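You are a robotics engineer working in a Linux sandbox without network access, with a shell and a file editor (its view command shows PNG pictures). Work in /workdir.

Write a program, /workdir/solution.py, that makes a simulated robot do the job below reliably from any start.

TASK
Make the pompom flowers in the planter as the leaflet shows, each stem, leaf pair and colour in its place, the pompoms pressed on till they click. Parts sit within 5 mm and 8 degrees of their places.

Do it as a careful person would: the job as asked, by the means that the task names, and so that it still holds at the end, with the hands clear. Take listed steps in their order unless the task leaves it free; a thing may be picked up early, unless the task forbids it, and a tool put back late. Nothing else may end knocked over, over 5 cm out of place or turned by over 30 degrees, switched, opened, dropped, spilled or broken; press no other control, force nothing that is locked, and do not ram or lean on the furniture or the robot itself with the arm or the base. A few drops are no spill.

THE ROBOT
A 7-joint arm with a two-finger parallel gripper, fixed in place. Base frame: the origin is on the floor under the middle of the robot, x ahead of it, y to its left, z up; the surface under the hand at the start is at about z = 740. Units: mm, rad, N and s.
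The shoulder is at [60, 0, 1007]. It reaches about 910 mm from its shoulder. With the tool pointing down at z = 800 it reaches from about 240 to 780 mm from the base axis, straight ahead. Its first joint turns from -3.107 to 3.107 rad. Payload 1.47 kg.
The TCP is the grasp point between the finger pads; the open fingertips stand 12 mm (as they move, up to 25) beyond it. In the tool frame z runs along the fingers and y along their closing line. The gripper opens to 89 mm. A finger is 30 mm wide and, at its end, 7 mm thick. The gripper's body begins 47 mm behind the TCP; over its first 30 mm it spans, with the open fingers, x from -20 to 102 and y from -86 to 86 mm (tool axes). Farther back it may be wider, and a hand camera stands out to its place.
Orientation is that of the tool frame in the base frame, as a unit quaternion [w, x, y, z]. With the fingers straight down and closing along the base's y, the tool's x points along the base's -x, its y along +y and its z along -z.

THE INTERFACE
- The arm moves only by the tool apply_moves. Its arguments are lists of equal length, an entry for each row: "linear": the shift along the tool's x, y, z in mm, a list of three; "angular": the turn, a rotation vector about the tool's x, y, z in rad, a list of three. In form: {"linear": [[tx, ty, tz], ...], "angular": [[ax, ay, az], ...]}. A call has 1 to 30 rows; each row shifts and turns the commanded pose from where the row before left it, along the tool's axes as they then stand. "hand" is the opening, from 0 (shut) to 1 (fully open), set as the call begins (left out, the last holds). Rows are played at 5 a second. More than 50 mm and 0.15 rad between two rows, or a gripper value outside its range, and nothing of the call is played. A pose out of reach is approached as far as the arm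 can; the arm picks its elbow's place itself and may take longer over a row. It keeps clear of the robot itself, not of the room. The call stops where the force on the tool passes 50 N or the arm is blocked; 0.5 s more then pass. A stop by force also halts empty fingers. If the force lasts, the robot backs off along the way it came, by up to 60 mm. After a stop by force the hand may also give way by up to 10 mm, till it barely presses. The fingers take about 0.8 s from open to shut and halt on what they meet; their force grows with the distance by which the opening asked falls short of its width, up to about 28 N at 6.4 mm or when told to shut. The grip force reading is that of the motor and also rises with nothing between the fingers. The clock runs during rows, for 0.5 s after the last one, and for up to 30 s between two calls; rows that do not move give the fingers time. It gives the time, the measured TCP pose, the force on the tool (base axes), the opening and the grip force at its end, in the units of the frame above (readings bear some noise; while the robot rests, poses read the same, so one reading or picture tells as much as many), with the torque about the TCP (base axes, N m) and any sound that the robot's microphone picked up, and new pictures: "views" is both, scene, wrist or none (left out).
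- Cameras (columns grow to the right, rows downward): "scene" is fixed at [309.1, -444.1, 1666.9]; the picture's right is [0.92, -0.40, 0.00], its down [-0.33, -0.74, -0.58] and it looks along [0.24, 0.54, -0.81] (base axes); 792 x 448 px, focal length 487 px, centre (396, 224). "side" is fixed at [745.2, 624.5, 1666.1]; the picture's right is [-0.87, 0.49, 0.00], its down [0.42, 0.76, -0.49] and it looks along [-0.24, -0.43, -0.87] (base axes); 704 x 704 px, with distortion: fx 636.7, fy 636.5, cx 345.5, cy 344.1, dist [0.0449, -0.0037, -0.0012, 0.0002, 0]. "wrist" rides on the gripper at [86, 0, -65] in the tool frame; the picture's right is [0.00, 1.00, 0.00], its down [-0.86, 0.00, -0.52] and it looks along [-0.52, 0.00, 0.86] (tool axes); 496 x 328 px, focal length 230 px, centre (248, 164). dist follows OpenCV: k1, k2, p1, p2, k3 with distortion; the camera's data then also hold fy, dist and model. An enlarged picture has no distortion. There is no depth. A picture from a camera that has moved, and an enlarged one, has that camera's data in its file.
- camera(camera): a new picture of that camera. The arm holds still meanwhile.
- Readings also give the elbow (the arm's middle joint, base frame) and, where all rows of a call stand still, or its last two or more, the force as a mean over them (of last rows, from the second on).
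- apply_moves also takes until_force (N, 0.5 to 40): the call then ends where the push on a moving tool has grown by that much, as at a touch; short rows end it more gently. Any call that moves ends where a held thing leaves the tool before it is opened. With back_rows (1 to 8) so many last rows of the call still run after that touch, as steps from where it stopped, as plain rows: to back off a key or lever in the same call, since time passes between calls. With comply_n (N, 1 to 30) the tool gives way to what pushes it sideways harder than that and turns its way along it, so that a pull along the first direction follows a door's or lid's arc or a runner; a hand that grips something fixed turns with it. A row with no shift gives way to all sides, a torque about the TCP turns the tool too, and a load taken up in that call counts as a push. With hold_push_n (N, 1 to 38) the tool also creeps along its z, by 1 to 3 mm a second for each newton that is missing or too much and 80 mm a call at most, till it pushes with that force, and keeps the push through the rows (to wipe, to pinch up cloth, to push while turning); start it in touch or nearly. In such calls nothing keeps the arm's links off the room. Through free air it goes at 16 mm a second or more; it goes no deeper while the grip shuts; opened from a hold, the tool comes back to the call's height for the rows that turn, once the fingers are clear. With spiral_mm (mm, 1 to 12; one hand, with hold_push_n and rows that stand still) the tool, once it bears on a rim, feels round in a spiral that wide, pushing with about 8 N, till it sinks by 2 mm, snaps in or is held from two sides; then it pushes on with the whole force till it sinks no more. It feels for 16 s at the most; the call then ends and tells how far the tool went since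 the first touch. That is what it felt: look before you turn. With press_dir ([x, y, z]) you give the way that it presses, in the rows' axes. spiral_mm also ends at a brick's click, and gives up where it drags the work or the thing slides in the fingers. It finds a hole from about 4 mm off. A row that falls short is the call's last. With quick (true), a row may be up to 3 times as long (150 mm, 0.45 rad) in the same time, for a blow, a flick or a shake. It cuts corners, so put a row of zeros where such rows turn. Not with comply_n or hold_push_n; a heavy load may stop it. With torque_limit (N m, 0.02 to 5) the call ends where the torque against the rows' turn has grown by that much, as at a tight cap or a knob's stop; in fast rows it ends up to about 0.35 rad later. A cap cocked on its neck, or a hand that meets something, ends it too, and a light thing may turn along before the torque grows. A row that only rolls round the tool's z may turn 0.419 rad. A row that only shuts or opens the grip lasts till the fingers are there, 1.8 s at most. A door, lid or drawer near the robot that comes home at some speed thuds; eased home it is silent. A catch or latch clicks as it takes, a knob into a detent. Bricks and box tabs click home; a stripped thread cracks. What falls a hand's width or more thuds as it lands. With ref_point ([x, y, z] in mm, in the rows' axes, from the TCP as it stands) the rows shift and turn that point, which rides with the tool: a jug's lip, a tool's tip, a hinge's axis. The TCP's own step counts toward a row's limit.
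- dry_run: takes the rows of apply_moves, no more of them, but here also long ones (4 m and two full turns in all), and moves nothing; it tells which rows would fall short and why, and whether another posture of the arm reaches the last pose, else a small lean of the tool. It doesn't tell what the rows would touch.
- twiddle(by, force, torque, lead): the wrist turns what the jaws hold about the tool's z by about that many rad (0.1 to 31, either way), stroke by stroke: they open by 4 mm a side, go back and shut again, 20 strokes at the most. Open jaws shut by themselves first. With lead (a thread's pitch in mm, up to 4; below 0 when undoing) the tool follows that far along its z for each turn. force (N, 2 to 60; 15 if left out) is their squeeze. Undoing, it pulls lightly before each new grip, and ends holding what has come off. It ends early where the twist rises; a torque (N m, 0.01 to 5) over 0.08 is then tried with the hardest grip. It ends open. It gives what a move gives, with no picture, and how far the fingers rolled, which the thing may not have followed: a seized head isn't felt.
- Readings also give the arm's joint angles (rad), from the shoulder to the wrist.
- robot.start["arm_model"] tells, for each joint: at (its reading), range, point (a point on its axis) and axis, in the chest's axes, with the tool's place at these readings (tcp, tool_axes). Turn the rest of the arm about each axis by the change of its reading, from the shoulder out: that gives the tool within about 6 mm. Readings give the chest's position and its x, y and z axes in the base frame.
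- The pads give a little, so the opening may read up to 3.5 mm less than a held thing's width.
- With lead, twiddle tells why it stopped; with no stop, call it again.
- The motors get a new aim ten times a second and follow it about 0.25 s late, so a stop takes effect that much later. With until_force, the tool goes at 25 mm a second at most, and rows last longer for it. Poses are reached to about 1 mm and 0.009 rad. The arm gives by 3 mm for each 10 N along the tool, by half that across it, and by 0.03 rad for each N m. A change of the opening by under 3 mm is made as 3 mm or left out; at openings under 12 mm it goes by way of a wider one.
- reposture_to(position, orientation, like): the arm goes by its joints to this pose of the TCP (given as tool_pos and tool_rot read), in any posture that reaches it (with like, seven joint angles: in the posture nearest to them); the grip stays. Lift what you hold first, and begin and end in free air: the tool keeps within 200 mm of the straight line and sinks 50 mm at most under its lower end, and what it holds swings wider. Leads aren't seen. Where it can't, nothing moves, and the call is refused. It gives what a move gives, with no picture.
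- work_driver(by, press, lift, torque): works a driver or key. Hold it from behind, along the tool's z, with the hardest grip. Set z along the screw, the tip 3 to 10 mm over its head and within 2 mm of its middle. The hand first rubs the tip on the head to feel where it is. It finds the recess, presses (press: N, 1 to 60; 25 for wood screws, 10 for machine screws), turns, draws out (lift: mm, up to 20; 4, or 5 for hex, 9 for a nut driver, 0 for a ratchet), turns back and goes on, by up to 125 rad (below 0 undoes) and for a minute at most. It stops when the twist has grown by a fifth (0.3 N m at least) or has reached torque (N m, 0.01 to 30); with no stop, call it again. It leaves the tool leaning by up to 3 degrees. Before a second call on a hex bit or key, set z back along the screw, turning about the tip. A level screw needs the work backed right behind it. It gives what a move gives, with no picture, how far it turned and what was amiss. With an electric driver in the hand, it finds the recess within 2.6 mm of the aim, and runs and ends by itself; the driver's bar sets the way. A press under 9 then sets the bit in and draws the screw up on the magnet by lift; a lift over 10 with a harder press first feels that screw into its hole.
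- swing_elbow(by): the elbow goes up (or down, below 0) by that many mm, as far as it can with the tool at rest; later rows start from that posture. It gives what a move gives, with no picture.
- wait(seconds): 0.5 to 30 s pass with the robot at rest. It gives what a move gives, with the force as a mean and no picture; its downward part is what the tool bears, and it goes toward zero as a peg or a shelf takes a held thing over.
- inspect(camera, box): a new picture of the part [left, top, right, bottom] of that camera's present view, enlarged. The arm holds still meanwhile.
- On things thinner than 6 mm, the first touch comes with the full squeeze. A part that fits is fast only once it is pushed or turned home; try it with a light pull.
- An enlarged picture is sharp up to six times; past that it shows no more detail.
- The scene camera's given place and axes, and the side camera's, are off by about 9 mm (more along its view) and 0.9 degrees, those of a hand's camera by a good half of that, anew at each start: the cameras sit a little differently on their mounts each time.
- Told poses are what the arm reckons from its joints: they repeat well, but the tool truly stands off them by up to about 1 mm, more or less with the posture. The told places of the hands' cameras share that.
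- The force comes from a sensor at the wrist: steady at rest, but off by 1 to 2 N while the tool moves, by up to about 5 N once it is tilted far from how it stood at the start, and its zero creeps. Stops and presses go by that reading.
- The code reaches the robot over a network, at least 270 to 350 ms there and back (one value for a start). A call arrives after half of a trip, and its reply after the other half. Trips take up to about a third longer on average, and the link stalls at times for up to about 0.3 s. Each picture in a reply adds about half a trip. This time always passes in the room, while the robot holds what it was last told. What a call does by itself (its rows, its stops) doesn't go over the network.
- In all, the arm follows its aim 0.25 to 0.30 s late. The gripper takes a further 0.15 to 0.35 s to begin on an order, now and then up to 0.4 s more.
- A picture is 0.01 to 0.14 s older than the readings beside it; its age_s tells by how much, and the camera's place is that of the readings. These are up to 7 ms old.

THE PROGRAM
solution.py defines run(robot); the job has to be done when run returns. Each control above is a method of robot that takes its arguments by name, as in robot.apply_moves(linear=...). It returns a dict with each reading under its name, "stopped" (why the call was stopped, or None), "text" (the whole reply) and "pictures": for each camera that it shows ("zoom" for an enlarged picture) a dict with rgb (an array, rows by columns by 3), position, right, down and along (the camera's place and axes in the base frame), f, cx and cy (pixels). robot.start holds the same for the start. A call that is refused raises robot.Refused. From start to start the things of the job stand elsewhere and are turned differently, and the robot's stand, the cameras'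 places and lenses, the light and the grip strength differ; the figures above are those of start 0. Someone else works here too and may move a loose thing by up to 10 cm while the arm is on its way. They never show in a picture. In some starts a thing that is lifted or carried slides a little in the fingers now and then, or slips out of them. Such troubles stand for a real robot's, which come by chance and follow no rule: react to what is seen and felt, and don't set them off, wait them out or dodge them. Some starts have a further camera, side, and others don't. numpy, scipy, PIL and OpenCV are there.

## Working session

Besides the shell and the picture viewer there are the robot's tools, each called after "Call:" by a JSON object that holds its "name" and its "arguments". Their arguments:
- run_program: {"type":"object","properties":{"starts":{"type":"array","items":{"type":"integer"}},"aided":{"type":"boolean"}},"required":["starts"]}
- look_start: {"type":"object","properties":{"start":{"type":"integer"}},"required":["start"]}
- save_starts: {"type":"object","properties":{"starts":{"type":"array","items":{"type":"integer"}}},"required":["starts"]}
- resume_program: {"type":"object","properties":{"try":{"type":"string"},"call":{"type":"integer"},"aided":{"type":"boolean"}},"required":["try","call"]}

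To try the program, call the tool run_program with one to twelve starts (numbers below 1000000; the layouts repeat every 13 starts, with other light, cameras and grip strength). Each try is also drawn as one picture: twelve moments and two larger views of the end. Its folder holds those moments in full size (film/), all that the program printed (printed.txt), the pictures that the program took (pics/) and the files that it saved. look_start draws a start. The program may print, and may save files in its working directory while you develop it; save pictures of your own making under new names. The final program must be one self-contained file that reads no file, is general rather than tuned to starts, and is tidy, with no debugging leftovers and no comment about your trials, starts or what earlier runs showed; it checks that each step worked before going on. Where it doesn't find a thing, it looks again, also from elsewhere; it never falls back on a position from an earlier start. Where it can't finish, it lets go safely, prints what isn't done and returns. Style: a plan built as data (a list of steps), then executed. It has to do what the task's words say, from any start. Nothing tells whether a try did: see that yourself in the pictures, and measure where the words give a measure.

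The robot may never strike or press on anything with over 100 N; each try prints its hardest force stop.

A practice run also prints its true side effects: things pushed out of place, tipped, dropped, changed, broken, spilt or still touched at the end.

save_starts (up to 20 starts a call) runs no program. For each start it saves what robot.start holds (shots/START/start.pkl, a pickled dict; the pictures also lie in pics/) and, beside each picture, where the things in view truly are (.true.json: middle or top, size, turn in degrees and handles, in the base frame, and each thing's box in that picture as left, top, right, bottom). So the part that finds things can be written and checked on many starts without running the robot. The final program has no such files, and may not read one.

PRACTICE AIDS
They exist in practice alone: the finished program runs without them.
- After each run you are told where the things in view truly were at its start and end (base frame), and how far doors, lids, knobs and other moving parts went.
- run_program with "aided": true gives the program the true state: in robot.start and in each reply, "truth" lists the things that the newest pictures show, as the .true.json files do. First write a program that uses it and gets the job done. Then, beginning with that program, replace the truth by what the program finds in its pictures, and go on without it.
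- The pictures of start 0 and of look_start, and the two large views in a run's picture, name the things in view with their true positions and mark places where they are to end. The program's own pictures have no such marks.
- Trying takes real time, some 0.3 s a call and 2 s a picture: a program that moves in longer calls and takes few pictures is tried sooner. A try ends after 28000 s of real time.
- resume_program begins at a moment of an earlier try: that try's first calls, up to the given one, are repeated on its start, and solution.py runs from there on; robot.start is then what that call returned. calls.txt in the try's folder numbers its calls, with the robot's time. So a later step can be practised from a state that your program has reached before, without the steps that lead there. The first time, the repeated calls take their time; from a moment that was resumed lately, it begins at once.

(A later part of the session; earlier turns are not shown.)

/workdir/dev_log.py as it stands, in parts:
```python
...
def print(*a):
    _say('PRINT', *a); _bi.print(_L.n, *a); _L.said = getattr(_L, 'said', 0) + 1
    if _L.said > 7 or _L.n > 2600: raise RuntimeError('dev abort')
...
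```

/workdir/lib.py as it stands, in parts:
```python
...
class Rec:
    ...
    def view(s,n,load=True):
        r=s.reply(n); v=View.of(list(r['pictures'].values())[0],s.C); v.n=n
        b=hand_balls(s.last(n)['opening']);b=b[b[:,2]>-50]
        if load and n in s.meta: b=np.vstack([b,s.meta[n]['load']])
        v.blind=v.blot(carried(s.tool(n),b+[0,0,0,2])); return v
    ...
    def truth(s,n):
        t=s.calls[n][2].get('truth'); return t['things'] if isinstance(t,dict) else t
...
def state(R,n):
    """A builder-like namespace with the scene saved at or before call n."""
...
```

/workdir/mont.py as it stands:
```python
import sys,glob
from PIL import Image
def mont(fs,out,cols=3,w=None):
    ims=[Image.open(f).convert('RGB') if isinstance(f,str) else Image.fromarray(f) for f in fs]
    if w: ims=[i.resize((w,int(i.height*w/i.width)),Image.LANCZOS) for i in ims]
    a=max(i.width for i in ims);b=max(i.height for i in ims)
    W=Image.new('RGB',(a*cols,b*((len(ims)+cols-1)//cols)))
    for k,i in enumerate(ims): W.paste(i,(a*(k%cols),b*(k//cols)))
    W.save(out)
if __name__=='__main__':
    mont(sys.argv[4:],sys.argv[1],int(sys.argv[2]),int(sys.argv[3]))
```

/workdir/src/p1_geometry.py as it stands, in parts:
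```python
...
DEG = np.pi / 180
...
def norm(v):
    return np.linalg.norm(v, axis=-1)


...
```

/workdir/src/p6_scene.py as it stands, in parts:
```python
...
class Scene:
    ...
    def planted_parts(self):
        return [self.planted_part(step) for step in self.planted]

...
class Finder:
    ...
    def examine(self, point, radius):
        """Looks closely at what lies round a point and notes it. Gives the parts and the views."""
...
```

```bash
cd /workdir && cat src/p9_build.py; cat dev_log.py dev_stress.py; cat lib.py; cat t54.py; cat lg.sh; cat ed.py
```

```text
# ---------------------------------------------------------------- building the flowers

# Where a part that doesn't go in at once is tried next, along the tool's x and y.
FEELING = [(0, 0), (0, 0), (1.6, 0), (-1.6, 0), (0, 1.6), (0, -1.6), (3.2, 0), (-3.2, 0)]


class Builder:
    """Carries out the steps of the plan."""

    def __init__(self, robot):
        self.scene = Scene()
        self.arm = Arm(robot, self.scene.solids)
        self.eye = Eye(self.arm)
        self.finder = Finder(self.eye, self.scene)
        self.planner = Planner(self.arm, self.scene)
        self.hand = Hand(self.finder, self.planner)
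        self.clicked = set()
        self.turns, self.troubles = Counter(), Counter()

    def yaw_error(self, step):
        return wrap(azimuth(self.scene.planted[step][:3, 0]) - step.yaw * DEG, np.pi)

    def done(self, step):
        if step not in self.scene.planted:
            return False
        if step.kind is LEAF:
            return abs(self.yaw_error(step)) < min(3.5 + 0.25 * self.turns[step], 6.5) * DEG
        return step.kind in STEMS or step in self.clicked

    def advance(self, step):
        """Does the next thing that the step lacks."""
        if step not in self.scene.planted:
            self.clicked.discard(step)
            self.fetch(step)
            self.mount(step)
        elif step.kind is LEAF:
            self.turn_flower(step)
        else:
            self.press(step)

    def work_through(self, steps):
        """Works till the steps are done and a look at the whole row bears it out. False if it gives up."""
        checked = False
        while True:
            step = next((step for step in steps if not self.done(step)), None)
            if step is None and checked:
                return True
            if self.troubles[step] > 7:
                return False
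            try:
                if self.scene.stale:
                    self.hand.free()
                    self.finder.survey()
                elif step:
                    self.advance(step)
                else:
                    self.finder.check_row()
                checked = step is None
            except (Trouble, self.arm.robot.Refused) as trouble:
                print(f"{step or 'checking the row'}: {trouble}")
                self.troubles[step] += 1
                self.scene.stale, checked = True, False

    def hover_height(self, kind, grip):
        """How high a part so held must stay for the camera to see the place below it; None if none will do."""
        heights = np.array([40, 55, 75, 100.0])
        balls = np.vstack([balls_in_view(grip.width), carried(grip.hold, kind.balls)])
        seen = self.eye.sees(apply(grip.hold, -np.outer(heights, UP)), 1.0, balls)
        return heights[seen.argmax()] if seen.any() else None

    def camouflage(self, step):
        """For each 10 degrees of the camera's bearing, a cost for green behind the end of the step's stem."""
        scene = self.scene
        if step.kind not in POMPOMS:
            return np.zeros(36)
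        stem = Thing(step.stem.kind, scene.planter @ step.stem.place)
        ways = from_above(np.arange(0, 360, 10) * DEG, np.array([48, 57, 66]) * DEG)
        behind = apply(stem.pose, stem.kind.length * UP) - np.multiply.outer(np.arange(20, 140, 4), ways)
        gaps = [part.distance(behind).min(0) for part in scene.parts(but=stem) if part.kind not in POMPOMS]
        return np.clip(1 - np.min(gaps + [np.full(len(ways), 12)], 0) / 12, 0, 1).reshape(3, 36).sum(0)

    def places(self, step):
        """A function that gives, for a grip, tool poses that put the part in its place, and their costs.
        A leaf pair may be let go a little early; it slides down the rest of the way."""
        if step.kind is LEAF:
            yaws, lifts = np.array(list(product((0, np.pi), (0.5, 6, 13, 20)))).T
        else:
            yaws, lifts = np.arange(0, 360, 10) * DEG, np.zeros(36)
        poses = self.scene.planter @ step.place @ pose(turn(np.outer(yaws, UP)), np.outer(lifts, UP))
        camouflage = self.camouflage(step)

        def places(grip):
            tools = poses @ inv(grip.hold)
            return tools, lifts / 8 + camouflage[np.round(azimuth(tools[:, :3, 0]) / (10 * DEG)).astype(int)]

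        return places

    def fetch(self, step):
        """Takes a part for the step, in a grip that it can be mounted with."""
        kind = step.kind
        for _ in range(9):
            part = self.finder.locate(kind)
            picks = self.planner.picks(part, RISE)
            fit = [replace(grip, cost=grip.cost + height / 60) for grip in picks
                   if grip.firm and (kind not in POMPOMS or part.tilt < 0.01)
                   and (height := self.hover_height(kind, grip))]
            if grip := self.planner.choose(fit, self.places(step), step.stroke + 40):
                return self.hand.take(part, grip)
            self.hand.rearrange(part, picks)
        raise Trouble(f"the {kind.name} can't be stood up")

    def aim(self, step, view):
        """Where the view shows the hole or the stem's end, and the way up from there; None if it doesn't."""
        scene, palette = self.scene, self.finder.palette
        if step.kind in STEMS:
            rim = hole_rim(scene.planter, step.hole)
            pixel = find_hole(view, palette, rim, 5)
            return None if pixel is None else (view.at_height(pixel, rim[2]) + 0.8 * UP, UP)
        stem = step.stem.kind
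        foot = scene.planter @ step.stem.place
        fit = self.finder.refit(Thing(stem, foot), [view], 5, (1.5, 1.5, 0.3, 0.03, 0.03, 1e-5), frame=pose(p=foot[:3, 3]))
        return (apply(fit.pose, stem.length * UP), fit.pose[:3, 2]) if fit.share > 0.5 else None

    def line_up(self, step):
        """Holds the part upright over its place. Gives the entry, the way up from it, and how far
        above its place the part is to be let go."""
        arm, hand, scene = self.arm, self.hand, self.scene
        for attempt in range(5):
            tools, costs = self.places(step)(hand.grip)
            place = apply(scene.planter, step.place[:3, 3])
            over_it = norm((hand.load.pose[:3, 3] - place)[:2]) < 20
            costs = costs + over_it * 3 * norm(rotvec(tools[:, :3, :3] @ arm.pose[:3, :3].T))
            _, tool = self.planner.best_place(hand.grip, tools, costs, step.stroke + 40)
            if tool is None:
                raise Trouble(f"the {step.kind.name} can't be brought to its place in this grip")
            lift = (tool @ hand.grip.hold)[2, 3] - place[2]
            if not over_it:
                arm.travel(arm.above(tool, SKY - arm.lowest(tool)))
                if attempt == 0 and not self.finder.planter_in_place(self.eye.picture()):
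                    self.finder.find_planter_again()
                    continue
            arm.travel(arm.above(tool, step.stroke - lift + (self.hover_height(step.kind, hand.grip) or 55)))
            view = self.eye.close_up(np.vstack([hand.load.points, place + step.stroke * UP,
                                                hole_rim(scene.planter, step.hole)]), 8)
            hand.gauge(view)
            target = self.aim(step, view)
            if target is None:
                self.finder.find_planter_again()
            elif step.kind in POMPOMS or hand.load.tilt < 1.5 * DEG:
                return *target, lift
        raise Trouble(f"the {step.kind.name} can't be lined up with its place")

    def lower(self, entry, axis, stroke):
        """Lowers the load onto the entry and on, first gently, then firmly.
        Gives how deep it went, and whether it came to bear there."""
        arm, hand = self.arm, self.hand
        arm.ease(hand.grip.hold[:3, 3], entry)
        end = stroke + (0 if hand.kind is LEAF else 4)
        for force in (4, 9):
            depth = (entry - hand.load.pose[:3, 3]) @ axis
            stopped = arm.shift((depth - end) * axis, 2, until_force=force)["stopped"]
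            depth = (entry - hand.load.pose[:3, 3]) @ axis
            if hand.empty:
                raise Trouble(f"the {hand.kind.name} slipped out of the fingers")
            if not stopped or depth > stroke - 5:
                break
        return depth, bool(stopped)

    def mount(self, step):
        """Puts the held part in its place, lets go and looks whether it is there."""
        arm, hand, scene, snaps = self.arm, self.hand, self.scene, self.arm.snaps
        for x, y in FEELING:
            entry, axis, lift = self.line_up(step)
            entry = entry + arm.pose[:3, :2] @ [x, y] * [1, 1, 0]
            depth, bears = self.lower(entry, axis, step.stroke - lift)
            if depth > step.stroke - lift - 6.5 and (bears or step.kind not in POMPOMS):
                break
            if depth < 4 or step.kind in STEMS:     # a touch beside the entry tells how low the part hangs
                hand.felt = inv(arm.pose) @ shifted(hand.load.pose, (depth - 0.5) * UP)
            arm.shift(max(15, depth + 15) * axis, 3, until_force=8)
        else:
            if step.kind in POMPOMS:    # laid down askew, it will show where its socket truly is
                hand.note_hold(hand.load.pose @ pose(turn(hand.grip.hold[1, :3] * 55 * DEG)))
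            raise Trouble(f"the {step.kind.name} doesn't go on")
        scene.planted[step] = step.place
        if step.kind in POMPOMS and arm.snaps > snaps:
            self.clicked.add(step)
        hand.let_go(depth + 45)
        self.confirm(step)

    def confirm(self, step):
        view = self.eye.close_up(self.scene.planted_part(step).points, 15)
        if not (self.finder.inspect(step, [view]) or self.finder.inspect_closely(step)):
            raise Trouble(f"the {step.kind.name} isn't seen in its place")

    def press(self, step):
        """Presses a pompom down with the shut fingers, each time harder, till it clicks."""
        arm, snaps = self.arm, self.arm.snaps
        top = self.scene.planted_part(step).centre + (POMPOM_RADIUS + CLICK_STROKE) * UP
        tools = pose(hand_down(np.arange(0, 360, 10) * DEG), top + (fingertip(0) + 8) * UP)
        costs = norm(rotvec(tools[:, :3, :3] @ arm.pose[:3, :3].T))
        _, tool = self.planner.best_place(Grip(np.eye(4), 0, 0), tools, costs, 20)
        if tool is None:
            raise Trouble(f"the {step.kind.name} can't be reached from above")
        arm.jaws(0)
        arm.travel(shifted(tool, 8 * UP))
        arm.ease(fingertip(0) * UP, top + 2 * UP)
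        for force in (12, 24, 38):
            if arm.snaps == snaps:
                arm.shift(-(apply(arm.pose, fingertip(0) * UP)[2] - top[2] + 8 + 0.3 * force) * UP, 1, until_force=force)
        arm.shift(60 * UP, 5)
        if arm.snaps == snaps:
            raise Trouble(f"the {step.kind.name} doesn't click")
        self.clicked.add(step)
        self.confirm(step)

    def turn_flower(self, step):
        """A leaf pair that has swung aside is turned back with its stem, by the top of the flower."""
        arm, scene = self.arm, self.scene
        self.turns[step] += 1
        if self.turns[step] > 20:
            raise Trouble("the leaves don't stay as they are turned")
        top = scene.flower(step.hole)[-1]
        part = scene.planted_part(step.stem if top is step else top)
        grip = min(self.planner.picks(part, RISE), key=lambda grip: grip.cost, default=None)
        if grip is None:
            raise Trouble("the flower can't be gripped")
        about = pose(p=self.hand.close_on(part, grip).centre)
        arm.line(about @ pose(turn(-self.yaw_error(step) * UP)) @ inv(about) @ arm.pose, until_force=8)
        self.hand.let_go(RISE + 20)
        if not self.finder.inspect_closely(step):
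            raise Trouble("the leaves aren't seen")


def run(robot):
    builder = Builder(robot)
    arm = builder.arm
    arm.square_up(pose(hand_down(np.pi / 2 * np.sign(-arm.joints[6])), [480, arm.pose[1, 3] / 2, SKY + 110]))
    for count in accumulate(map(len, PANELS)):
        if not builder.work_through(PLAN[:count]):
            break
    try:
        builder.hand.free()
    except (Trouble, robot.Refused) as trouble:
        print(f"The hand isn't free: {trouble}")
    undone = [str(step) for step in PLAN if not builder.done(step)]
    print("Not done: " + ", ".join(undone) if undone else "All five flowers are built.")


# ================= development logging (not part of the solution)
import pickle as _pk, time as _tm, traceback as _tb, functools as _ft, builtins as _bi
np.set_printoptions(precision=1, suppress=True, linewidth=200)
class _L:
    out = None; n = 0; truth = []; t = 0; pics = 0; views = {}
def _say(*a):
    if _L.out: _bi.print('%4d %5.0f' % (_L.n, _L.t), *a, file=_L.out, flush=True)
def print(*a):
    _say('PRINT', *a); _bi.print(_L.n, *a); _L.said = getattr(_L, 'said', 0) + 1
    if _L.said > 7 or _L.n > 2600: raise RuntimeError('dev abort')
def _tr(r):
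    t = r.get('truth')
    if t is None: return
    t = t['things'] if isinstance(t, dict) else t
    if t: _L.truth = t
class _Proxy:
    def __init__(self, robot, record=True):
        self._r = robot; self.start = robot.start; self.Refused = robot.Refused; _tr(robot.start)
        self._f = _L.rec = open('rec.pkl', 'wb') if record else None
        self._dump('start', {}, robot.start)
    def _dump(self, name, kw, r):
        if not self._f: return
        r = dict(r); r['pictures'] = {k: {**p, 'rgb': None} for k, p in (r.get('pictures') or {}).items()}
        _pk.dump((name, kw, r), self._f); self._f.flush()
    def __getattr__(self, name):
        def call(**kw):
            r = getattr(self._r, name)(**kw); _L.n += 1; _L.t = r.get('t', _L.t); _tr(r); self._dump(name, kw, r)
            _L.pics += bool(r.get('pictures'))
            heard = [l for l in r['text'].splitlines() if l.startswith('heard')]
            if r.get('stopped') or heard:
                _say('   !', np.array(r['tool_pos']), 'F', r['wrist_force'], 'op', r['opening'], (r['stopped'] or '')[:110], *heard)
            return r
        return call
def _true(part, k=None):
    name = 'pompom head' if part.kind in POMPOMS else part.kind.name
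    c = [t for t in _L.truth if t['name'] == name]
    if not c: return ''
    t = min(c, key=lambda t: norm(part.centre - t['centre']))
    s = ' err%s tilt %s' % (part.centre - t['centre'], t['tilt'])
    return s + (' dyaw %.1f' % (wrap(azimuth(part.pose[:3, 0]) - t['yaw'] * DEG, np.pi) / DEG) if part.kind is LEAF else '')
def _d(x):
    if isinstance(x, Thing): return '<%s %s tilt %.1f%s%s>' % (x.kind.name, x.centre, x.tilt / DEG, ' yaw %.0f' % (azimuth(x.pose[:3, 0]) / DEG) if x.kind not in POMPOMS + STEMS else '', _true(x))
    if isinstance(x, Grip): return '<grip w%.0f o%.0f cost %.1f at %s axis %s>' % (x.width, x.opening, x.cost, x.hold[:3, 3], np.round(x.hold[:3, 2] * 100))
    if isinstance(x, Kind): return x.name
    if isinstance(x, View): return 'V%d' % getattr(x, 'n', 0)
    if isinstance(x, Fit): return '<fit %.2f>' % x.share
    if isinstance(x, (list, tuple)): return '[' + ' '.join(_d(y) for y in x[:16]) + ']'
    if isinstance(x, np.ndarray): return str(x[:3, 3]) if x.shape == (4, 4) else str(x) if x.size < 5 else 'array%s' % (x.shape,)
    if isinstance(x, float): return '%.2f' % x
    if type(x).__name__ == 'Step': return '%s@%d' % (x.kind.name, x.hole)
    if callable(x): return 'f'
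    return str(x)[:60]
def _trace(cls, names):
    for name in names.split():
        if not hasattr(cls, name): continue
        def wrap_(f, name=name):
            @_ft.wraps(f)
            def g(self, *a, **k):
                t0 = _tm.process_time(); n0 = _L.n
                try: r = f(self, *a, **k)
                except Exception as e:
                    _say(name, *map(_d, a), 'RAISED', repr(e)[:150]); raise
                _say(name, *map(_d, a), '->', _d(r), '(from %d, cpu %.1f)' % (n0, _tm.process_time() - t0)); return r
            return g
        setattr(cls, name, wrap_(getattr(cls, name)))
_view_of = Eye.view_of
def _vo(self, picture):
    v = _view_of(self, picture); v.n = _L.n
    if _L.rec: _pk.dump(('view', dict(n=_L.n, told=v.told, f=v.f, centre=v.centre, pose=v.pose, tool=self.arm.pose, opening=self.arm.opening, load=self.arm.load), None), _L.rec); _L.rec.flush()
    return v
Eye.view_of = _vo
_refit = Finder.refit
def _rf(self, part, views, reach, trust, **o):
    f = _refit(self, part, views, reach, trust, **o)
    if (len(views) == 1 or part.kind is LEAF) and trust[0] != 4:
        new = Thing(part.kind, f.pose)
        _say('    refit%d' % len(views), 'share %.2f len %.0f' % (f.share, f.length), 'q %.2f' % f.quality, 'moved', new.centre - part.centre, 'turned', rotvec(f.pose[:3, :3] @ part.pose[:3, :3].T) / DEG, _d(new))
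    return f
Finder.refit = _rf
import io as _io, base64 as _b64, zlib as _zl
_OBJ = [*STEMS, LEAF, *POMPOMS, PLANTER, LEAFLET, *BOARDS, *PLAN]
_CLS = dict(Thing=Thing, Solid=Solid, Palette=Palette)
class _Pk(_pk.Pickler):
    def persistent_id(self, o):
        for k, c in _CLS.items():
            if o is c: return k
        return next((i for i, x in enumerate(_OBJ) if x is o), None)
class _Up(_pk.Unpickler):
    def persistent_load(self, i): return _CLS[i] if isinstance(i, str) else _OBJ[i]
def _save(b):
    if not _L.rec or b.hand.kind: return
    f = _io.BytesIO(); _Pk(f).dump((b.scene.__dict__, b.eye.correction, b.finder.palette, b.finder.surveys, b.clicked))
    _pk.dump(('state', dict(n=_L.n, data=_b64.b85encode(_zl.compress(f.getvalue()))), None), _L.rec); _L.rec.flush()
_STATE = None
_init = Builder.__init__
def _bi2(self, robot):
    _init(self, robot); _L.builder = self
    if _STATE:
        d, self.eye.correction, self.finder.palette, self.finder.surveys, self.clicked = _Up(_io.BytesIO(_zl.decompress(_b64.b85decode(_STATE)))).load()
        self.scene.__dict__.update(d); self.arm.square_up = lambda T: None
        work = self.work_through
        self.work_through = lambda steps: all(map(self.done, steps)) and len(steps) < len(PLAN) or work(steps)
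Builder.__init__ = _bi2
_adv = Builder.advance
def _ad(self, step):
    _save(self); _say('== advance', _d(step), 'turn %.1f' % (self.yaw_error(step) / DEG) if step.kind is LEAF and step in self.scene.planted else ''); return _adv(self, step)
Builder.advance = _ad
_loc = Finder.locate
def _lo(self, kind):
    _save(_L.builder); return _loc(self, kind)
Finder.locate = _lo
_trace(Finder, 'survey calibrate examine locate orient inspect check_row find_planter_again planter_in_place')
_trace(Planner, 'choose drag')
if 'Hand' in globals():
    _trace(Hand, 'take lay_down rearrange free')
    _gauge = Hand.gauge
    def _ga(self, view):
        felt = self.felt; _gauge(self, view)
        if self.felt is not felt: _say('SLID', (self.felt - felt)[:3, 3], _d(self.load))
    Hand.gauge = _ga
    _trace(Builder, 'lower press aim')
_run = run
def run(robot, record=True):
    _L.out = open('log.txt', 'w'); t0 = _tm.time()
    try: _run(_Proxy(robot, record))
    except Exception:
        _say(_tb.format_exc()); _bi.print(_tb.format_exc()[-300:] if 'dev abort' not in _tb.format_exc() else 'dev abort')
        if not record: raise
    _save(_L.builder); _bi.print('turns', sum(_L.builder.turns.values()), 'calls', _L.n, 'pics', _L.pics, 'sim %.0f real %.0f cpu %.0f' % (_L.t, _tm.time() - t0, _tm.process_time()))


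# ================= development: opens the fingers on the way, to practise picking things up again
class _S:
    rng = None; budget = None; drops = Counter()
    P = {'stem': 0.6, 'pair': 0.3, 'pompom': 0.3}
_take = Hand.take
def _tk(self, part, grip):
    if _S.rng is None: _S.rng = np.random.default_rng(int(abs(self.eye.correction[0, 3]) * 1e6))
    what = part.kind.name.split()[1]
    _S.budget = None
    _take(self, part, grip)
    if _S.rng.random() < _S.P[what] and part.tilt < 0.2 and _S.drops[what] < {'stem': 3}.get(what, 1): _S.budget = _S.rng.uniform(30, 600); _S.what = what
Hand.take = _tk
_play = Arm.play
def _pl(self, path, **o):
    if len(self.load) and _S.budget is not None and o.get('until_force', 12) == 12:
        way = np.cumsum(norm(np.diff(path[:, :3, 3], axis=0, prepend=self.pose[None, :3, 3])))
        k = int(np.searchsorted(way, _S.budget)); _S.budget -= way[-1]
        if k < len(path):
            _S.budget = None; _S.drops[_S.what] += 1
            if k > 2: _play(self, path[:k - 2], **o)
            _play(self, path[max(0, k - 2):k + 1], hand=min(1, (self.opening + 12) / FULL_OPEN))
            _say('DROPPED', _S.what, self.pose[:3, 3]); _L.said = getattr(_L, 'said', 0) - 1
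            self.jaws(0)
            return {'stopped': 'dropped on purpose'}
    return _play(self, path, **o)
Arm.play = _pl
import pickle,glob,sys,time
from mont import mont
for _f in sorted(glob.glob('/workdir/src/p*.py')): exec(compile(open(_f).read(),_f,'exec'))
np.set_printoptions(precision=2,suppress=True,linewidth=170)
def load(run):
    D=pickle.load(open(run+'/data.pkl','rb'))
    D['views']=[(tag,View(**{k:x for k,x in v.items() if k in('rgb','told','f','centre','pose')}),t,p,q) for tag,v,t,p,q in D['views']]
    import os
    if os.path.exists(run+'/C.pkl'):
        D['C']=pickle.load(open(run+'/C.pkl','rb'))
        for v in D['views']: v[1].pose=v[1].told@D['C']
    return D
RUNS=sorted(glob.glob('runs/009_start*'))+['runs/008_start9']
def draw(v,T,pieces,k=2,col=(255,0,0),im=None):
    if im is None: im=cv2.resize(v.rgb,None,fx=k,fy=k,interpolation=cv2.INTER_CUBIC)
    p,n=outline(v,T,pieces,0.8)
    for u in (v.project(apply(T,p))+.5)*k-.5: cv2.circle(im,tuple(int(round(a)) for a in u),1,col,-1)
    return im
def blinded(v,p,opening=89):
    b=hand_balls(opening);b=b[b[:,2]>-50]+[0,0,0,2.5];v.blind=v.blot(carried(p,b));return v

from PIL import Image
import os
class Rec:
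    def __init__(s,run):
        s.run=run if '/' in run else 'runs/'+run; s.calls=[]; s.meta={}; s.states={}
        f=open(s.run+'/rec.pkl','rb')
        while True:
            try: name,kw,r=pickle.load(f)
            except EOFError: break
            if name=='view': s.meta[kw['n']]=kw
            elif name=='state': s.states[kw['n']]=kw['data']
            else: s.calls.append((name,kw,r))
        s.C=np.eye(4)
        if s.meta: m=s.meta[max(s.meta)]; s.C=inv(m['told'])@m['pose']
    def rgb(s,n,cam=None):
        if not hasattr(s,'files'):
            fs=sorted(glob.glob(s.run+'/pics/*.png'),key=lambda f:int(os.path.basename(f).split('_')[0]))
            fs=[f for f in fs if int(os.path.basename(f).split('_')[0])>0]; ns=s.pics()
            if len(fs)!=len(ns): print('pics',len(fs),'calls with pictures',len(ns))
            s.files=dict(zip(ns,fs))
        return np.array(Image.open(s.files[n]).convert('RGB'))
    def reply(s,n):
        r=dict(s.calls[n][2]); r['pictures']={k:{**p,'rgb':s.rgb(n,k) if n else None} for k,p in r['pictures'].items()}; return r
    def last(s,n):
        while 'opening' not in s.calls[n][2]: n-=1
        return s.calls[n][2]
    def tool(s,n):
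        r=s.last(n);w,x,y,z=r['tool_rot'];return pose(Rotation.from_quat([x,y,z,w]).as_matrix(),r['tool_pos'])
    def view(s,n,load=True):
        r=s.reply(n); v=View.of(list(r['pictures'].values())[0],s.C); v.n=n
        b=hand_balls(s.last(n)['opening']);b=b[b[:,2]>-50]
        if load and n in s.meta: b=np.vstack([b,s.meta[n]['load']])
        v.blind=v.blot(carried(s.tool(n),b+[0,0,0,2])); return v
    def pics(s,a=0,b=10**6): return [n for n,c in enumerate(s.calls) if a<=n<=b and n and c[2]['pictures']]
    def truth(s,n):
        t=s.calls[n][2].get('truth'); return t['things'] if isinstance(t,dict) else t
    def palette(s): return Palette([s.view(n) for n in s.pics()[1:5]])
    def recalibrate(s):
        P=s.pics();pal=s.palette();W=[n for n in P[1:] if s.calls[n][0]=='camera' and n<16]
        pl=find_planter([s.view(n) for n in W],pal);s.C=np.eye(4)
        s.C,s.planter=calibrate([s.view(n) for n in P if W[-1]<n<=W[-1]+12 and s.calls[n][0]=='inspect'][:5],pal,pl)
class Replay:
    """Feeds a record back to the program."""
    class Refused(Exception): pass
    class End(BaseException): pass
    def __init__(s,rec,upto=10**6): s.rec=rec;s.n=0;s.upto=upto;s.start=rec.reply(0)
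    def __getattr__(s,name):
        def call(**kw):
            s.n+=1
            if s.n>min(s.upto,len(s.rec.calls)-1) or s.rec.calls[s.n][0]!=name: raise Replay.End(s.n,name)
            return s.rec.reply(s.n)
        return call
def show(rec,ns,out='v/a.png',cols=3,w=None): mont([rec.rgb(n) for n in ns],out,cols,w)
import io,base64,zlib,types
def state(R,n):
    """A builder-like namespace with the scene saved at or before call n."""
    OBJ=[*STEMS,LEAF,*POMPOMS,PLANTER,LEAFLET,*BOARDS,*PLAN];CLS=dict(Thing=Thing,Solid=Solid,Palette=Palette)
    class Up(pickle.Unpickler):
        def persistent_load(s,i): return CLS[i] if isinstance(i,str) else OBJ[i]
    n=max(k for k in R.states if k<=n)
    d,C,pal,_,clicked=Up(io.BytesIO(zlib.decompress(base64.b85decode(R.states[n])))).load()
    class Robot:
        start=R.reply(0)
        def camera(s,**k): return R.reply(1)
    b=Builder(Robot());b.scene.__dict__.update(d);b.eye.correction=C;b.finder.palette=pal;b.clicked=clicked;b.arm.note(R.last(n));return b
exec(open('lib.py').read())
for run,ns,c,r,st in (('124',(214,216,218),(642.3,107.5,810),125,186),('126',(457,459,461),(536.3,71.5,744.9),91,455),('126',(328,330,332),(551,107,810),125,368),('123',(332,334,336),(620.9,172.1,810),125,354),('118',(339,341,343),(616.4,154.7,810),125,361)):
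    R=Rec('024_start'+run);b=state(R,st);t=time.time()
    f=find_greens([R.view(n) for n in ns],b.finder.palette,np.array(c),r+20,b.scene.planted_parts(),b.scene.large(),b.scene.floor)
    print(run,[(x.kind.name,x.centre,round(x.tilt/DEG)) for x in f],'%.1f s'%(time.time()-t))
for run,n,kind in (('120',460,LEAF),('122',150,SHORT)):
    R=Rec('024_start'+run);b=state(R,n);t=time.time()
    part=[p for p in b.scene.loose if p.kind is kind][0]
    tool,shift=b.planner.drag(part);print(part.centre,tool[:3,3],tool[:3,2],tool[:3,0],shift,'%.1f s'%(time.time()-t))
R=Rec('024_start125');b=state(R,274);part=[p for p in b.scene.loose if p.kind is MEDIUM][0]
picks=b.planner.picks(part,RISE);places=b.planner.table_places(MEDIUM,part.centre);g=b.planner.choose(picks,places,RISE);b.scene.loose.remove(part)
places=b.planner.table_places(MEDIUM,part.centre);c,tool=b.planner.best_place(g,*places(g),RISE);new=settled(Thing(MEDIUM,tool@g.hold),b.scene.floor);print(c,new.centre,new.pose[:3,2])
print([(g.hold[:3,2],b.hover_height(MEDIUM,g)) for g in b.planner.picks(new,RISE) if g.firm])
#!/bin/bash
# lg.sh run from to [pattern to drop]
awk -v a=$2 -v b=$3 '$1>=a && $1<=b' runs/$1/log.txt | grep -v "${4:-refit[23]\|examine\|orient\|planter_in_place.*True\|inspect.*True\| do .*None}" | sed -E 's/choose \[.*\] f [0-9.]+ /choose /; s/(rearrange <[^>]*>) \[.*\] (->|RAISED)/\1 \2/; s/stopped in row [0-9]+: the force on the tool changed by as much as was asked; the commanded pose now lies on the r[a-z ]*/touch/; s/, cpu 0\.[0-9]\)/)/; s/ +/ /g' | cut -c1-${W:-190}
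def sub(f,a,b,n=1):
    f='/workdir/src/'+f if f[0]=='p' else '/workdir/'+f
    s=open(f).read(); assert s.count(a)>=1,(f,a); open(f,'w').write(s.replace(a,b) if n==0 else s.replace(a,b,n))
def cut(f,a,b,new):
    f='/workdir/src/'+f if f[0]=='p' else '/workdir/'+f
    s=open(f).read(); i=s.index(a); j=s.index(b,i+1) if b else len(s); open(f,'w').write(s[:i]+new+s[j:])
```

```bash
cd /workdir && ls runs | tr '\n' ' '; grep examine runs/024_start126/log.txt | head -5 | cut -c1-400; python - <<'E'
exec(open('lib.py').read())
R=Rec('024_start126')
print(R.truth(330))
print(sorted(R.states))
E
```

```text
002_start0 003_start0 004_start1 004_start22 004_start4 004_start7 005_start8 005_start9 006_start9 007_start9 008_start9 009_start0 009_start1 009_start11 009_start18 009_start2 009_start20 009_start29 009_start4 009_start6 009_start8 010_start0 011_start0 012_start0 013_start0 014_start0 015_start0 016_start0 016_start2 016_start8 016_start9 017_start0 017_start3 018_start0 018_start10 018_start12 018_start3 018_start5 018_start7 019_start7 020_start7 021_start7 022_start1 022_start11 022_start2 022_start4 022_start6 022_start7 022_start8 022_start9 023_start105 023_start106 023_start107 023_start108 023_start109 023_start110 023_start111 023_start112 023_start113 023_start114 023_start115 023_start116 024_start117 024_start118 024_start119 024_start120 024_start121 024_start122 024_start123 024_start124 024_start125 024_start126   43    86 examine [552.  197.7 810. ] 125 -> [[<leaf pair [554.9 127.8 748.8] tilt 139.5 yaw -172 err[-2.1  0.8 -0.2] tilt 139 dyaw 0.4> <long stem [496.9 203.8 823.6] tilt 0.1 err[-1.1  0.8  0.6] tilt 0> <medium stem [608.6 210.7 807.1] tilt 0.3 err[-1.4  0.7  0.1] tilt 0> <medium stem [552.6 207.2 807.1] tilt 0.3 err[-1.4  1.2  0.1] tilt 0>]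 [V38 V40 V43]] (from 36, cpu 1.3)
  49    97 examine [695.3 216.2 810. ] 125 -> [[<medium stem [608.7 210.7 807.1] tilt 0.2 err[-1.3  0.7  0.1] tilt 0> <short stem [664.6 214.2 790.6] tilt 0.3 err[-1.4  1.2  0.6] tilt 0> <long stem [720.5 217.2 823.6] tilt 0.1 err[-1.5  1.2  0.6] tilt 0>] [V45 V47 V49]] (from 43, cpu 1.7)
  55   111 examine [708.6 335.3 810. ] 125 -> [[<leaf pair [729.8 346.7 756.4] tilt 0.0 yaw -153 err[-2.2  0.7  0.4] tilt 0 dyaw 0.1> <leaf pair [638.3 387.9 753.2] tilt 27.2 yaw -69 err[-1.7  0.9  1.2] tilt 28 dyaw -0.4>] [V51 V53 V55]] (from 49, cpu 2.1)
  61   123 examine [532.3 343.5 810. ] 125 -> [[<leaf pair [530.4 370.4 756.4] tilt 0.0 yaw -86 err[-1.6  1.4  0.4] tilt 0 dyaw -0.6> <leaf pair [638.5 387.8 753. ] tilt 27.7 yaw -69 err[-1.5  0.8  1. ] tilt 28 dyaw 0.3>] [V57 V59 V61]] (from 55, cpu 1.7)
  68   140 examine [664.6 214.2 790.6] 74.83 -> [[<short stem [664.3 214.  790.6] tilt 0.2 err[-1.7  1.   0.6] tilt 0>] [V64 V66 V68]] (from 61, cpu 0.7)
[{'name': 'wooden planter', 'centre': [536.0, -3.0, 765.0], 'size': [310.0, 82.0, 50.0], 'yaw': 152.0, 'tilt': 0, 'foot_top_z': [740.0, 790.0]}, {'name': 'medium stem', 'centre': [427.0, -61.0, 745.0], 'size': [10.0, 10.0, 122.0], 'yaw': 8.0, 'tilt': 90, 'foot_top_z': [738.0, 752.0]}, {'name': 'leaf pair', 'centre': [585.0, 96.0, 749.0], 'size': [68.0, 17.0, 21.0], 'yaw': -55.0, 'tilt': 90, 'foot_top_z': [740.0, 757.0]}, {'name': 'long stem', 'centre': [721.0, 218.0, 823.0], 'size': [10.0, 10.0, 155.0], 'yaw': -87.0, 'tilt': 0, 'foot_top_z': [746.0, 901.0]}, {'name': 'leaf pair', 'centre': [640.0, 388.0, 753.0], 'size': [68.0, 17.0, 21.0], 'yaw': -69.0, 'tilt': 31, 'foot_top_z': [726.0, 779.0]}, {'name': 'short stem', 'centre': [536.0, -3.0, 810.0], 'size': [10.0, 10.0, 89.0], 'yaw': -120.0, 'tilt':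 0, 'foot_top_z': [766.0, 855.0]}, {'name': 'long stem', 'centre': [497.0, 205.0, 823.0], 'size': [10.0, 10.0, 155.0], 'yaw': -87.0, 'tilt': 0, 'foot_top_z': [746.0, 901.0]}, {'name': 'leaf pair', 'centre': [532.0, 371.0, 756.0], 'size': [68.0, 17.0, 21.0], 'yaw': 95.0, 'tilt': 0, 'foot_top_z': [746.0, 767.0]}, {'name': 'medium stem', 'centre': [538.0, 71.0, 745.0], 'size': [10.0, 10.0, 122.0], 'yaw': -145.0, 'tilt': 90, 'foot_top_z': [739.0, 751.0]}, {'name': 'leaf pair', 'centre': [732.0, 347.0, 756.0], 'size': [68.0, 17.0, 21.0], 'yaw': -153.0, 'tilt': 0, 'foot_top_z': [746.0, 767.0]}, {'name': 'pompom head', 'centre': [517.0, -338.0, 766.0], 'size': [42.0, 42.0, 41.0], 'yaw': -41.0, 'tilt': 0, 'foot_top_z': [746.0, 787.0]}, {'name': 'pompom head', 'centre': [574.0, -169.0, 761.0], 'size': [42.0, 42.0, 41.0], 'yaw': 172.0, 'tilt': 90, 'foot_top_z': [735.0, 786.0]}, {'name': 'pompom head', 'centre': [632.0, -402.0, 766.0], 'size': [42.0, 42.0, 41.0], 'yaw': -24.0, 'tilt': 0, 'foot_top_z': [746.0, 787.0]}, {'name': 'pompom head', 'centre': [791.0, -343.0, 760.0], 'size': [42.0, 42.0, 41.0], 'yaw': -18.0, 'tilt': 180, 'foot_top_z': [740.0, 781.0]}, {'name': 'pompom head', 'centre': [501.0, -437.0, 766.0], 'size': [42.0, 42.0, 41.0], 'yaw': 135.0, 'tilt': 0, 'foot_top_z': [746.0, 787.0]}, {'name': 'flower leaflet', 'centre': [882.0, -9.0, 873.0], 'size': [420.0, 193.0, 265.0], 'yaw': -91.0, 'tilt': 0, 'foot_top_z': [740.0, 1005.0]}]
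[61, 98, 202, 295, 399, 651, 882, 963, 1178, 1384, 1597, 1689, 1785]
```

```bash
cd /workdir && cat > t55.py <<'E'
# examine benchmark: python t55.py part nparts [filter]
exec(open('lib.py').read())
import re
cv2.setNumThreads(1)
part,nparts=int(sys.argv[1]),int(sys.argv[2]); pref=sys.argv[3:] or ['023','024']
runs=[r for p in pref for r in sorted(glob.glob('runs/%s*'%p))][part::nparts]
tot=Counter()
for run in runs:
    R=Rec(run); cases=[]
    for l in open(run+'/log.txt'):
        m=re.match(r'\s*(\d+)\s+\d+ examine \[([^\]]*)\] ([\d.]+) -> .*\[((?:V\d+ ?)+)\]\]',l)
        if m: cases.append((int(m[1]),np.array(m[2].split(),float),float(m[3]),[int(v[1:]) for v in m[4].split()]))
    first=min(R.states)
    for n,c,r,ns in cases:
        if r==62.6 or len(ns)<2 or abs(r-POMPOMS[0].radius-40)<.1: continue
        if run.startswith('runs/023') and r!=125 and n>400: continue
        later=[k for k in R.states if k>=n]
        b=state(R,min(later) if r==125 and later else max(first,n))
        if r==125 and not later: continue
        views=[R.view(k) for k in ns]; b.finder.all_round=lambda *a:views
        t=time.time();found,_=b.finder.examine(c,r);t=time.time()-t
        found=[f for f in found if f.kind not in POMPOMS]
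        T=[x for x in (R.truth(ns[-1]) or []) if x['name'] in ('short stem','medium stem','long stem','leaf pair')]
        pl=b.scene.planted_parts()
        for f in found:
            ok=[x for x in T if x['name']==f.kind.name and norm(f.centre-x['centre'])<5 and abs(f.tilt/DEG-x['tilt'])<12]
            tot['found']+=1
            if not ok:
                x=min(T,key=lambda x:norm(f.centre-x['centre']));tot['false']+=1
                print(run[5:],n,'FALSE',f.kind.name,f.centre,round(f.tilt/DEG),'true',x['name'],x['centre'],x['tilt'],flush=True)
        for x in T:
            if norm((x['centre']-c)[:2])<(55 if r==125 else 12) and not any(norm(p.centre-x['centre'])<12 for p in pl):
                tot['near']+=1
                if not any(norm(f.centre-x['centre'])<25 for f in found):
                    tot['miss']+=1;print(run[5:],n,'MISS',x['name'],x['centre'],x['tilt'],'at',c,r,ns,flush=True)
        tot['cases']+=1;tot['t']+=t
print(dict(tot))
E
(OMP_NUM_THREADS=1 OPENBLAS_NUM_THREADS=1 python t55.py 0 2 > v/b0.txt 2>&1 &  OMP_NUM_THREADS=1 OPENBLAS_NUM_THREADS=1 python t55.py 1 2 > v/b1.txt 2>&1; wait); cat v/b0.txt v/b1.txt | cut -c1-200
```

```text
Still running in the background as job /tmp/bash_jobs.1000/e97b0d532b43 (pid 7246).
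```

```bash
cd /workdir && cat v/b0.txt v/b1.txt | cut -c1-200 | head -120
```

```text
023_start105 38 FALSE short stem [622.21 229.8  812.65] 0 true medium stem [622.0, 231.0, 807.0] 0
023_start105 130 FALSE short stem [621.48 230.26 812.65] 0 true medium stem [622.0, 231.0, 807.0] 0
023_start109 38 FALSE short stem [572.14 313.37 812.65] 0 true medium stem [572.0, 314.0, 807.0] 0
023_start109 44 FALSE short stem [571.46 313.08 812.64] 1 true medium stem [572.0, 314.0, 807.0] 0
023_start109 44 FALSE short stem [627.48 314.35 812.64] 1 true medium stem [628.0, 315.0, 807.0] 0
023_start109 50 FALSE short stem [572.52 313.02 812.63] 2 true medium stem [572.0, 314.0, 807.0] 0
023_start109 69 MISS leaf pair [621.0, 489.0, 751.0] 4 at [622.7 463.1 810. ] 125.0 [64, 67, 69]
023_start109 304 MISS leaf pair [589.0, 240.0, 749.0] 89 at [566.1 238.3 810. ] 125.0 [300, 302, 304]
023_start109 310 MISS leaf pair [589.0, 240.0, 749.0] 89 at [579.2 261.2 810. ] 125.0 [306, 308, 310]
023_start109 322 MISS leaf pair [621.0, 489.0, 751.0] 3 at [610.8 489.2 810. ] 125.0 [318, 320, 322]
023_start109 328 MISS leaf pair [621.0, 489.0, 751.0] 3 at [605.7 513.1 810. ] 125.0 [324, 326, 328]
023_start109 421 MISS leaf pair [589.0, 240.0, 749.0] 89 at [574.6 236.9 810. ] 125.0 [417, 419, 421]
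023_start111 40 FALSE short stem [556.11 306.24 812.65] 0 true medium stem [556.0, 306.0, 807.0] 0
023_start113 44 FALSE short stem [553.02 206.44 812.65] 0 true medium stem [554.0, 206.0, 807.0] 0
023_start113 44 FALSE short stem [608.98 209.91 812.65] 0 true medium stem [610.0, 210.0, 807.0] 0
023_start115 51 FALSE leaf pair [473.14 422.72 761.49] 1 true leaf pair [474.0, 422.0, 756.0] 0
023_start115 243 FALSE leaf pair [762.25 402.48 754.67] 1 true leaf pair [764.0, 402.0, 750.0] 0
023_start115 250 FALSE leaf pair [471.09 425.78 761.43] 1 true leaf pair [473.0, 425.0, 756.0] 0
023_start115 262 FALSE medium stem [714.79 309.18 829.16] 0 true long stem [717.0, 309.0, 823.0] 0
023_start115 411 FALSE leaf pair [470.71 426.39 760.34] 4 true leaf pair [473.0, 425.0, 756.0] 0
023_start115 424 FALSE leaf pair [470.88 425.66 760.52] 1 true leaf pair [473.0, 425.0, 756.0] 0
023_start115 469 FALSE leaf pair [561.4  237.92 753.97] 91 true leaf pair [563.0, 237.0, 749.0] 89
023_start115 487 FALSE leaf pair [471.69 424.66 762.9 ] 4 true leaf pair [473.0, 425.0, 756.0] 0
023_start115 550 FALSE leaf pair [762.25 401.45 755.22] 1 true leaf pair [764.0, 402.0, 750.0] 0
023_start115 556 FALSE leaf pair [471.35 425.35 761.1 ] 2 true leaf pair [473.0, 425.0, 756.0] 0
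023_start115 562 FALSE leaf pair [471.41 424.83 761.59] 3 true leaf pair [473.0, 425.0, 756.0] 0
023_start115 682 MISS long stem [773.0, 136.0, 745.0] 90 at [754.7 182.  810. ] 125.0 [678, 680, 682]
023_start115 688 FALSE leaf pair [472.23 423.48 764.  ] 3 true leaf pair [473.0, 425.0, 756.0] 0
023_start115 737 FALSE leaf pair [472.07 424.17 763.15] 4 true leaf pair [473.0, 425.0, 756.0] 0
023_start115 801 FALSE leaf pair [471.36 425.64 761.49] 3 true leaf pair [473.0, 425.0, 756.0] 0
023_start115 843 MISS leaf pair [473.0, 425.0, 756.0] 0 at [476.3 408.2 810. ] 125.0 [839, 841, 843]
023_start115 849 MISS leaf pair [565.0, 492.0, 749.0] 89 at [569.8 479.7 810. ] 125.0 [845, 847, 849]
023_start115 910 MISS leaf pair [473.0, 425.0, 756.0] 0 at [475.6 406.8 810. ] 125.0 [906, 908, 910]
023_start115 929 FALSE long stem [770.73 138.61 751.6 ] 90 true long stem [773.0, 136.0, 745.0] 90
023_start115 1113 FALSE leaf pair [471.07 425.35 760.83] 2 true leaf pair [473.0, 425.0, 756.0] 0
023_start115 1113 MISS leaf pair [565.0, 492.0, 749.0] 89 at [542.9 478.5 810. ] 125.0 [1109, 1111, 1113]
023_start115 1120 FALSE medium stem [772.64 135.97 750.24] 90 true long stem [774.0, 136.0, 745.0] 90
024_start117 42 FALSE medium stem [505.47 321.97 829.15] 0 true long stem [506.0, 322.0, 823.0] 0
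024_start117 42 FALSE short stem [616.92 315.01 812.65] 0 true medium stem [618.0, 314.0, 807.0] 0
024_start117 42 FALSE short stem [561.11 318.59 812.65] 0 true medium stem [562.0, 318.0, 807.0] 0
024_start117 127 FALSE short stem [616.71 315.41 812.65] 0 true medium stem [617.0, 315.0, 807.0] 0
024_start117 195 FALSE medium stem [728.32 308.09 829.15] 0 true long stem [729.0, 307.0, 823.0] 0
024_start119 60 FALSE short stem [566.58 252.79 812.65] 0 true medium stem [567.0, 252.0, 807.0] 0
024_start119 176 FALSE medium stem [510.3  252.92 829.15] 0 true long stem [510.0, 252.0, 823.0] 0
024_start119 830 MISS long stem [340.0, -421.0, 745.0] 90 at [ 373.2 -403.   810. ] 125.0 [826, 828, 830]
024_start121 190 FALSE medium stem [515.31  87.19 829.14] 0 true long stem [517.0, 86.0, 823.0] 0
024_start121 545 FALSE short stem [763.92 233.07 748.58] 85 true long stem [733.0, 235.0, 750.0] 86
024_start121 545 MISS long stem [733.0, 235.0, 750.0] 86 at [698.2 238.3 810. ] 125.0 [541, 543, 545]
024_start121 558 MISS long stem [733.0, 235.0, 750.0] 86 at [731.3 236.5 751.3] 107.75 [554, 556, 558]
024_start121 700 FALSE short stem [763.17 233.77 748.45] 85 true long stem [733.0, 235.0, 750.0] 86
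024_start121 700 MISS long stem [733.0, 235.0, 750.0] 86 at [697.4 239.  810. ] 125.0 [696, 698, 700]
024_start121 872 MISS long stem [733.0, 235.0, 750.0] 86 at [732.  236.1 810. ] 125.0 [867, 869, 872]
024_start121 878 FALSE medium stem [747.73 235.28 749.29] 86 true long stem [733.0, 235.0, 750.0] 86
024_start121 878 FALSE short stem [690.83 240.96 755.25] 84 true leaf pair [716.0, 264.0, 756.0] 0
024_start121 884 MISS long stem [331.0, -398.0, 745.0] 90 at [ 352.9 -386.6  810. ] 125.0 [880, 882, 884]
024_start121 1010 MISS leaf pair [469.0, 264.0, 749.0] 89 at [451.5 261.7 810. ] 125.0 [1006, 1008, 1010]
024_start121 1028 MISS long stem [733.0, 235.0, 750.0] 86 at [684.8 238.5 810. ] 125.0 [1024, 1026, 1028]
024_start121 1046 MISS long stem [329.0, -357.0, 745.0] 90 at [ 296.4 -386.2  810. ] 125.0 [1042, 1044, 1046]
024_start123 43 FALSE medium stem [509.2  287.81 829.15] 0 true long stem [509.0, 287.0, 823.0] 0
024_start123 43 FALSE short stem [564.92 291.84 812.65] 0 true medium stem [565.0, 291.0, 807.0] 0
024_start123 43 FALSE short stem [620.86 296.05 812.65] 0 true medium stem [621.0, 295.0, 807.0] 0
024_start123 56 FALSE short stem [620.82 296.22 812.65] 0 true medium stem [621.0, 295.0, 807.0] 0
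024_start123 156 FALSE short stem [578.73 363.05 751.02] 90 true medium stem [593.0, 367.0, 751.0] 90
024_start123 168 FALSE short stem [578.02 363.03 751.25] 90 true medium stem [593.0, 367.0, 751.0] 90
024_start123 244 FALSE medium stem [509.46 287.65 829.15] 0 true long stem [509.0, 287.0, 823.0] 0
024_start123 342 FALSE medium stem [509.26 288.23 829.15] 0 true long stem [509.0, 287.0, 823.0] 0
024_start123 446 FALSE medium stem [509.21 288.38 829.15] 0 true long stem [509.0, 287.0, 823.0] 0
024_start123 506 FALSE medium stem [509.15 288.17 829.15] 0 true long stem [509.0, 287.0, 823.0] 0
024_start123 617 FALSE medium stem [509.4  288.08 829.15] 0 true long stem [509.0, 287.0, 823.0] 0
024_start123 736 FALSE medium stem [509.34 288.32 829.15] 0 true long stem [509.0, 287.0, 823.0] 0
024_start123 736 MISS leaf pair [520.0, 322.0, 756.0] 0 at [507.1 303.  810. ] 125.0 [732, 734, 736]
024_start123 742 FALSE medium stem [509.25 287.94 829.15] 0 true long stem [509.0, 287.0, 823.0] 0
024_start123 796 FALSE medium stem [509.34 288.06 829.15] 0 true long stem [509.0, 287.0, 823.0] 0
024_start123 802 FALSE medium stem [509.36 287.88 829.15] 0 true long stem [509.0, 287.0, 823.0] 0
024_start123 976 FALSE medium stem [509.37 287.95 829.15] 0 true long stem [509.0, 287.0, 823.0] 0
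024_start123 1083 FALSE medium stem [732.61 305.61 829.15] 0 true long stem [733.0, 305.0, 823.0] 0
024_start123 1191 FALSE short stem [600.32 162.08 810.65] 1 true medium stem [604.0, 151.0, 827.0] 0
024_start123 1230 FALSE medium stem [732.66 305.78 829.15] 0 true long stem [733.0, 305.0, 823.0] 0
024_start123 1284 FALSE medium stem [509.6  287.93 829.15] 0 true long stem [509.0, 287.0, 823.0] 0
024_start123 1403 FALSE medium stem [509.39 288.35 829.15] 0 true long stem [509.0, 287.0, 823.0] 0
024_start123 1403 MISS leaf pair [520.0, 322.0, 756.0] 0 at [507.8 302.9 810. ] 125.0 [1399, 1401, 1403]
024_start123 1409 FALSE medium stem [509.3  288.08 829.15] 0 true long stem [509.0, 287.0, 823.0] 0
024_start123 1421 MISS long stem [733.0, 305.0, 823.0] 0 at [735.3 322.9 810. ] 125.0 [1417, 1419, 1421]
024_start123 1493 FALSE medium stem [509.75 287.8  829.15] 0 true long stem [509.0, 287.0, 823.0] 0
024_start123 1588 FALSE medium stem [509.65 287.97 829.15] 0 true long stem [509.0, 287.0, 823.0] 0
024_start123 1708 FALSE medium stem [601.61 158.12 826.44] 8 true medium stem [604.0, 151.0, 827.0] 0
024_start123 1752 FALSE medium stem [509.36 288.84 829.15] 0 true long stem [509.0, 287.0, 823.0] 0
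024_start123 1801 FALSE medium stem [509.16 288.28 829.15] 0 true long stem [509.0, 287.0, 823.0] 0
024_start123 1925 FALSE medium stem [509.29 288.53 829.15] 0 true long stem [509.0, 287.0, 823.0] 0
024_start123 1973 FALSE medium stem [509.88 287.74 829.15] 0 true long stem [509.0, 287.0, 823.0] 0
024_start125 54 FALSE medium stem [491.59 298.9  829.15] 0 true long stem [493.0, 298.0, 823.0] 0
024_start125 54 FALSE short stem [603.46 304.78 812.65] 0 true medium stem [604.0, 303.0, 807.0] 0
024_start125 54 FALSE short stem [547.39 301.54 812.65] 0 true medium stem [548.0, 301.0, 807.0] 0
024_start125 108 FALSE short stem [547.96 301.3  812.64] 1 true medium stem [549.0, 301.0, 807.0] 0
024_start125 204 FALSE short stem [603.48 304.45 812.65] 0 true medium stem [604.0, 303.0, 807.0] 0
024_start125 379 FALSE medium stem [715.16 309.17 829.15] 0 true long stem [716.0, 309.0, 823.0] 0
024_start125 434 FALSE medium stem [715.25 309.43 829.15] 0 true long stem [716.0, 309.0, 823.0] 0
024_start125 446 FALSE medium stem [491.17 298.77 829.15] 0 true long stem [493.0, 298.0, 823.0] 0
024_start125 484 FALSE medium stem [715.46 309.76 829.15] 1 true long stem [716.0, 309.0, 823.0] 0
024_start125 655 FALSE medium stem [715.15 309.92 829.15] 0 true long stem [716.0, 309.0, 823.0] 0
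024_start125 685 FALSE short stem [327.15 359.64 760.57] 94 true medium stem [325.0, 354.0, 745.0] 90
024_start125 716 FALSE medium stem [715.29 309.32 829.15] 0 true long stem [716.0, 309.0, 823.0] 0
024_start125 728 FALSE medium stem [491.3  299.   829.15] 0 true long stem [493.0, 298.0, 823.0] 0
024_start125 746 FALSE short stem [322.24 358.1  750.97] 82 true medium stem [325.0, 354.0, 745.0] 90
024_start125 995 FALSE medium stem [715.21 310.02 829.15] 0 true long stem [716.0, 309.0, 823.0] 0
024_start125 1087 FALSE medium stem [715.37 309.24 829.15] 0 true long stem [716.0, 309.0, 823.0] 0
024_start125 1099 FALSE medium stem [491.25 299.06 829.15] 0 true long stem [493.0, 298.0, 823.0] 0
024_start125 1176 FALSE medium stem [715.3  309.57 829.15] 1 true long stem [716.0, 309.0, 823.0] 0
024_start125 1237 FALSE medium stem [715.16 309.18 829.15] 0 true long stem [716.0, 309.0, 823.0] 0
024_start125 1324 FALSE medium stem [715.21 310.   829.15] 0 true long stem [716.0, 309.0, 823.0] 0
024_start125 1362 FALSE short stem [339.54 313.13 745.89] 89 true medium stem [327.0, 320.0, 745.0] 90
{'found': 936, 'false': 88, 'near': 662, 'cases': 613, 't': 672.6169366836548, 'miss': 23}
023_start108 38 FALSE short stem [569.57 103.78 812.65] 0 true medium stem [570.0, 104.0, 807.0] 0
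023_start108 38 FALSE short stem [622.38 122.25 812.65] 0 true medium stem [623.0, 123.0, 807.0] 0
023_start108 56 MISS leaf pair [469.0, 264.0, 749.0] 89 at [484.3 267.  810. ] 125.0 [52, 54, 56]
023_start108 74 FALSE medium stem [728.23 159.7  829.15] 0 true long stem [728.0, 160.0, 823.0] 0
023_start110 54 FALSE medium stem [733.17 302.96 829.15] 0 true long stem [733.0, 304.0, 823.0] 0
023_start114 38 FALSE short stem [564.37 221.43 812.65] 0 true medium stem [564.0, 222.0, 807.0] 0
023_start114 38 FALSE short stem [619.92 229.34 812.65] 0 true medium stem [619.0, 230.0, 807.0] 0
023_start114 44 FALSE medium stem [508.93 213.18 829.15] 0 true long stem [508.0, 213.0, 823.0] 0
```

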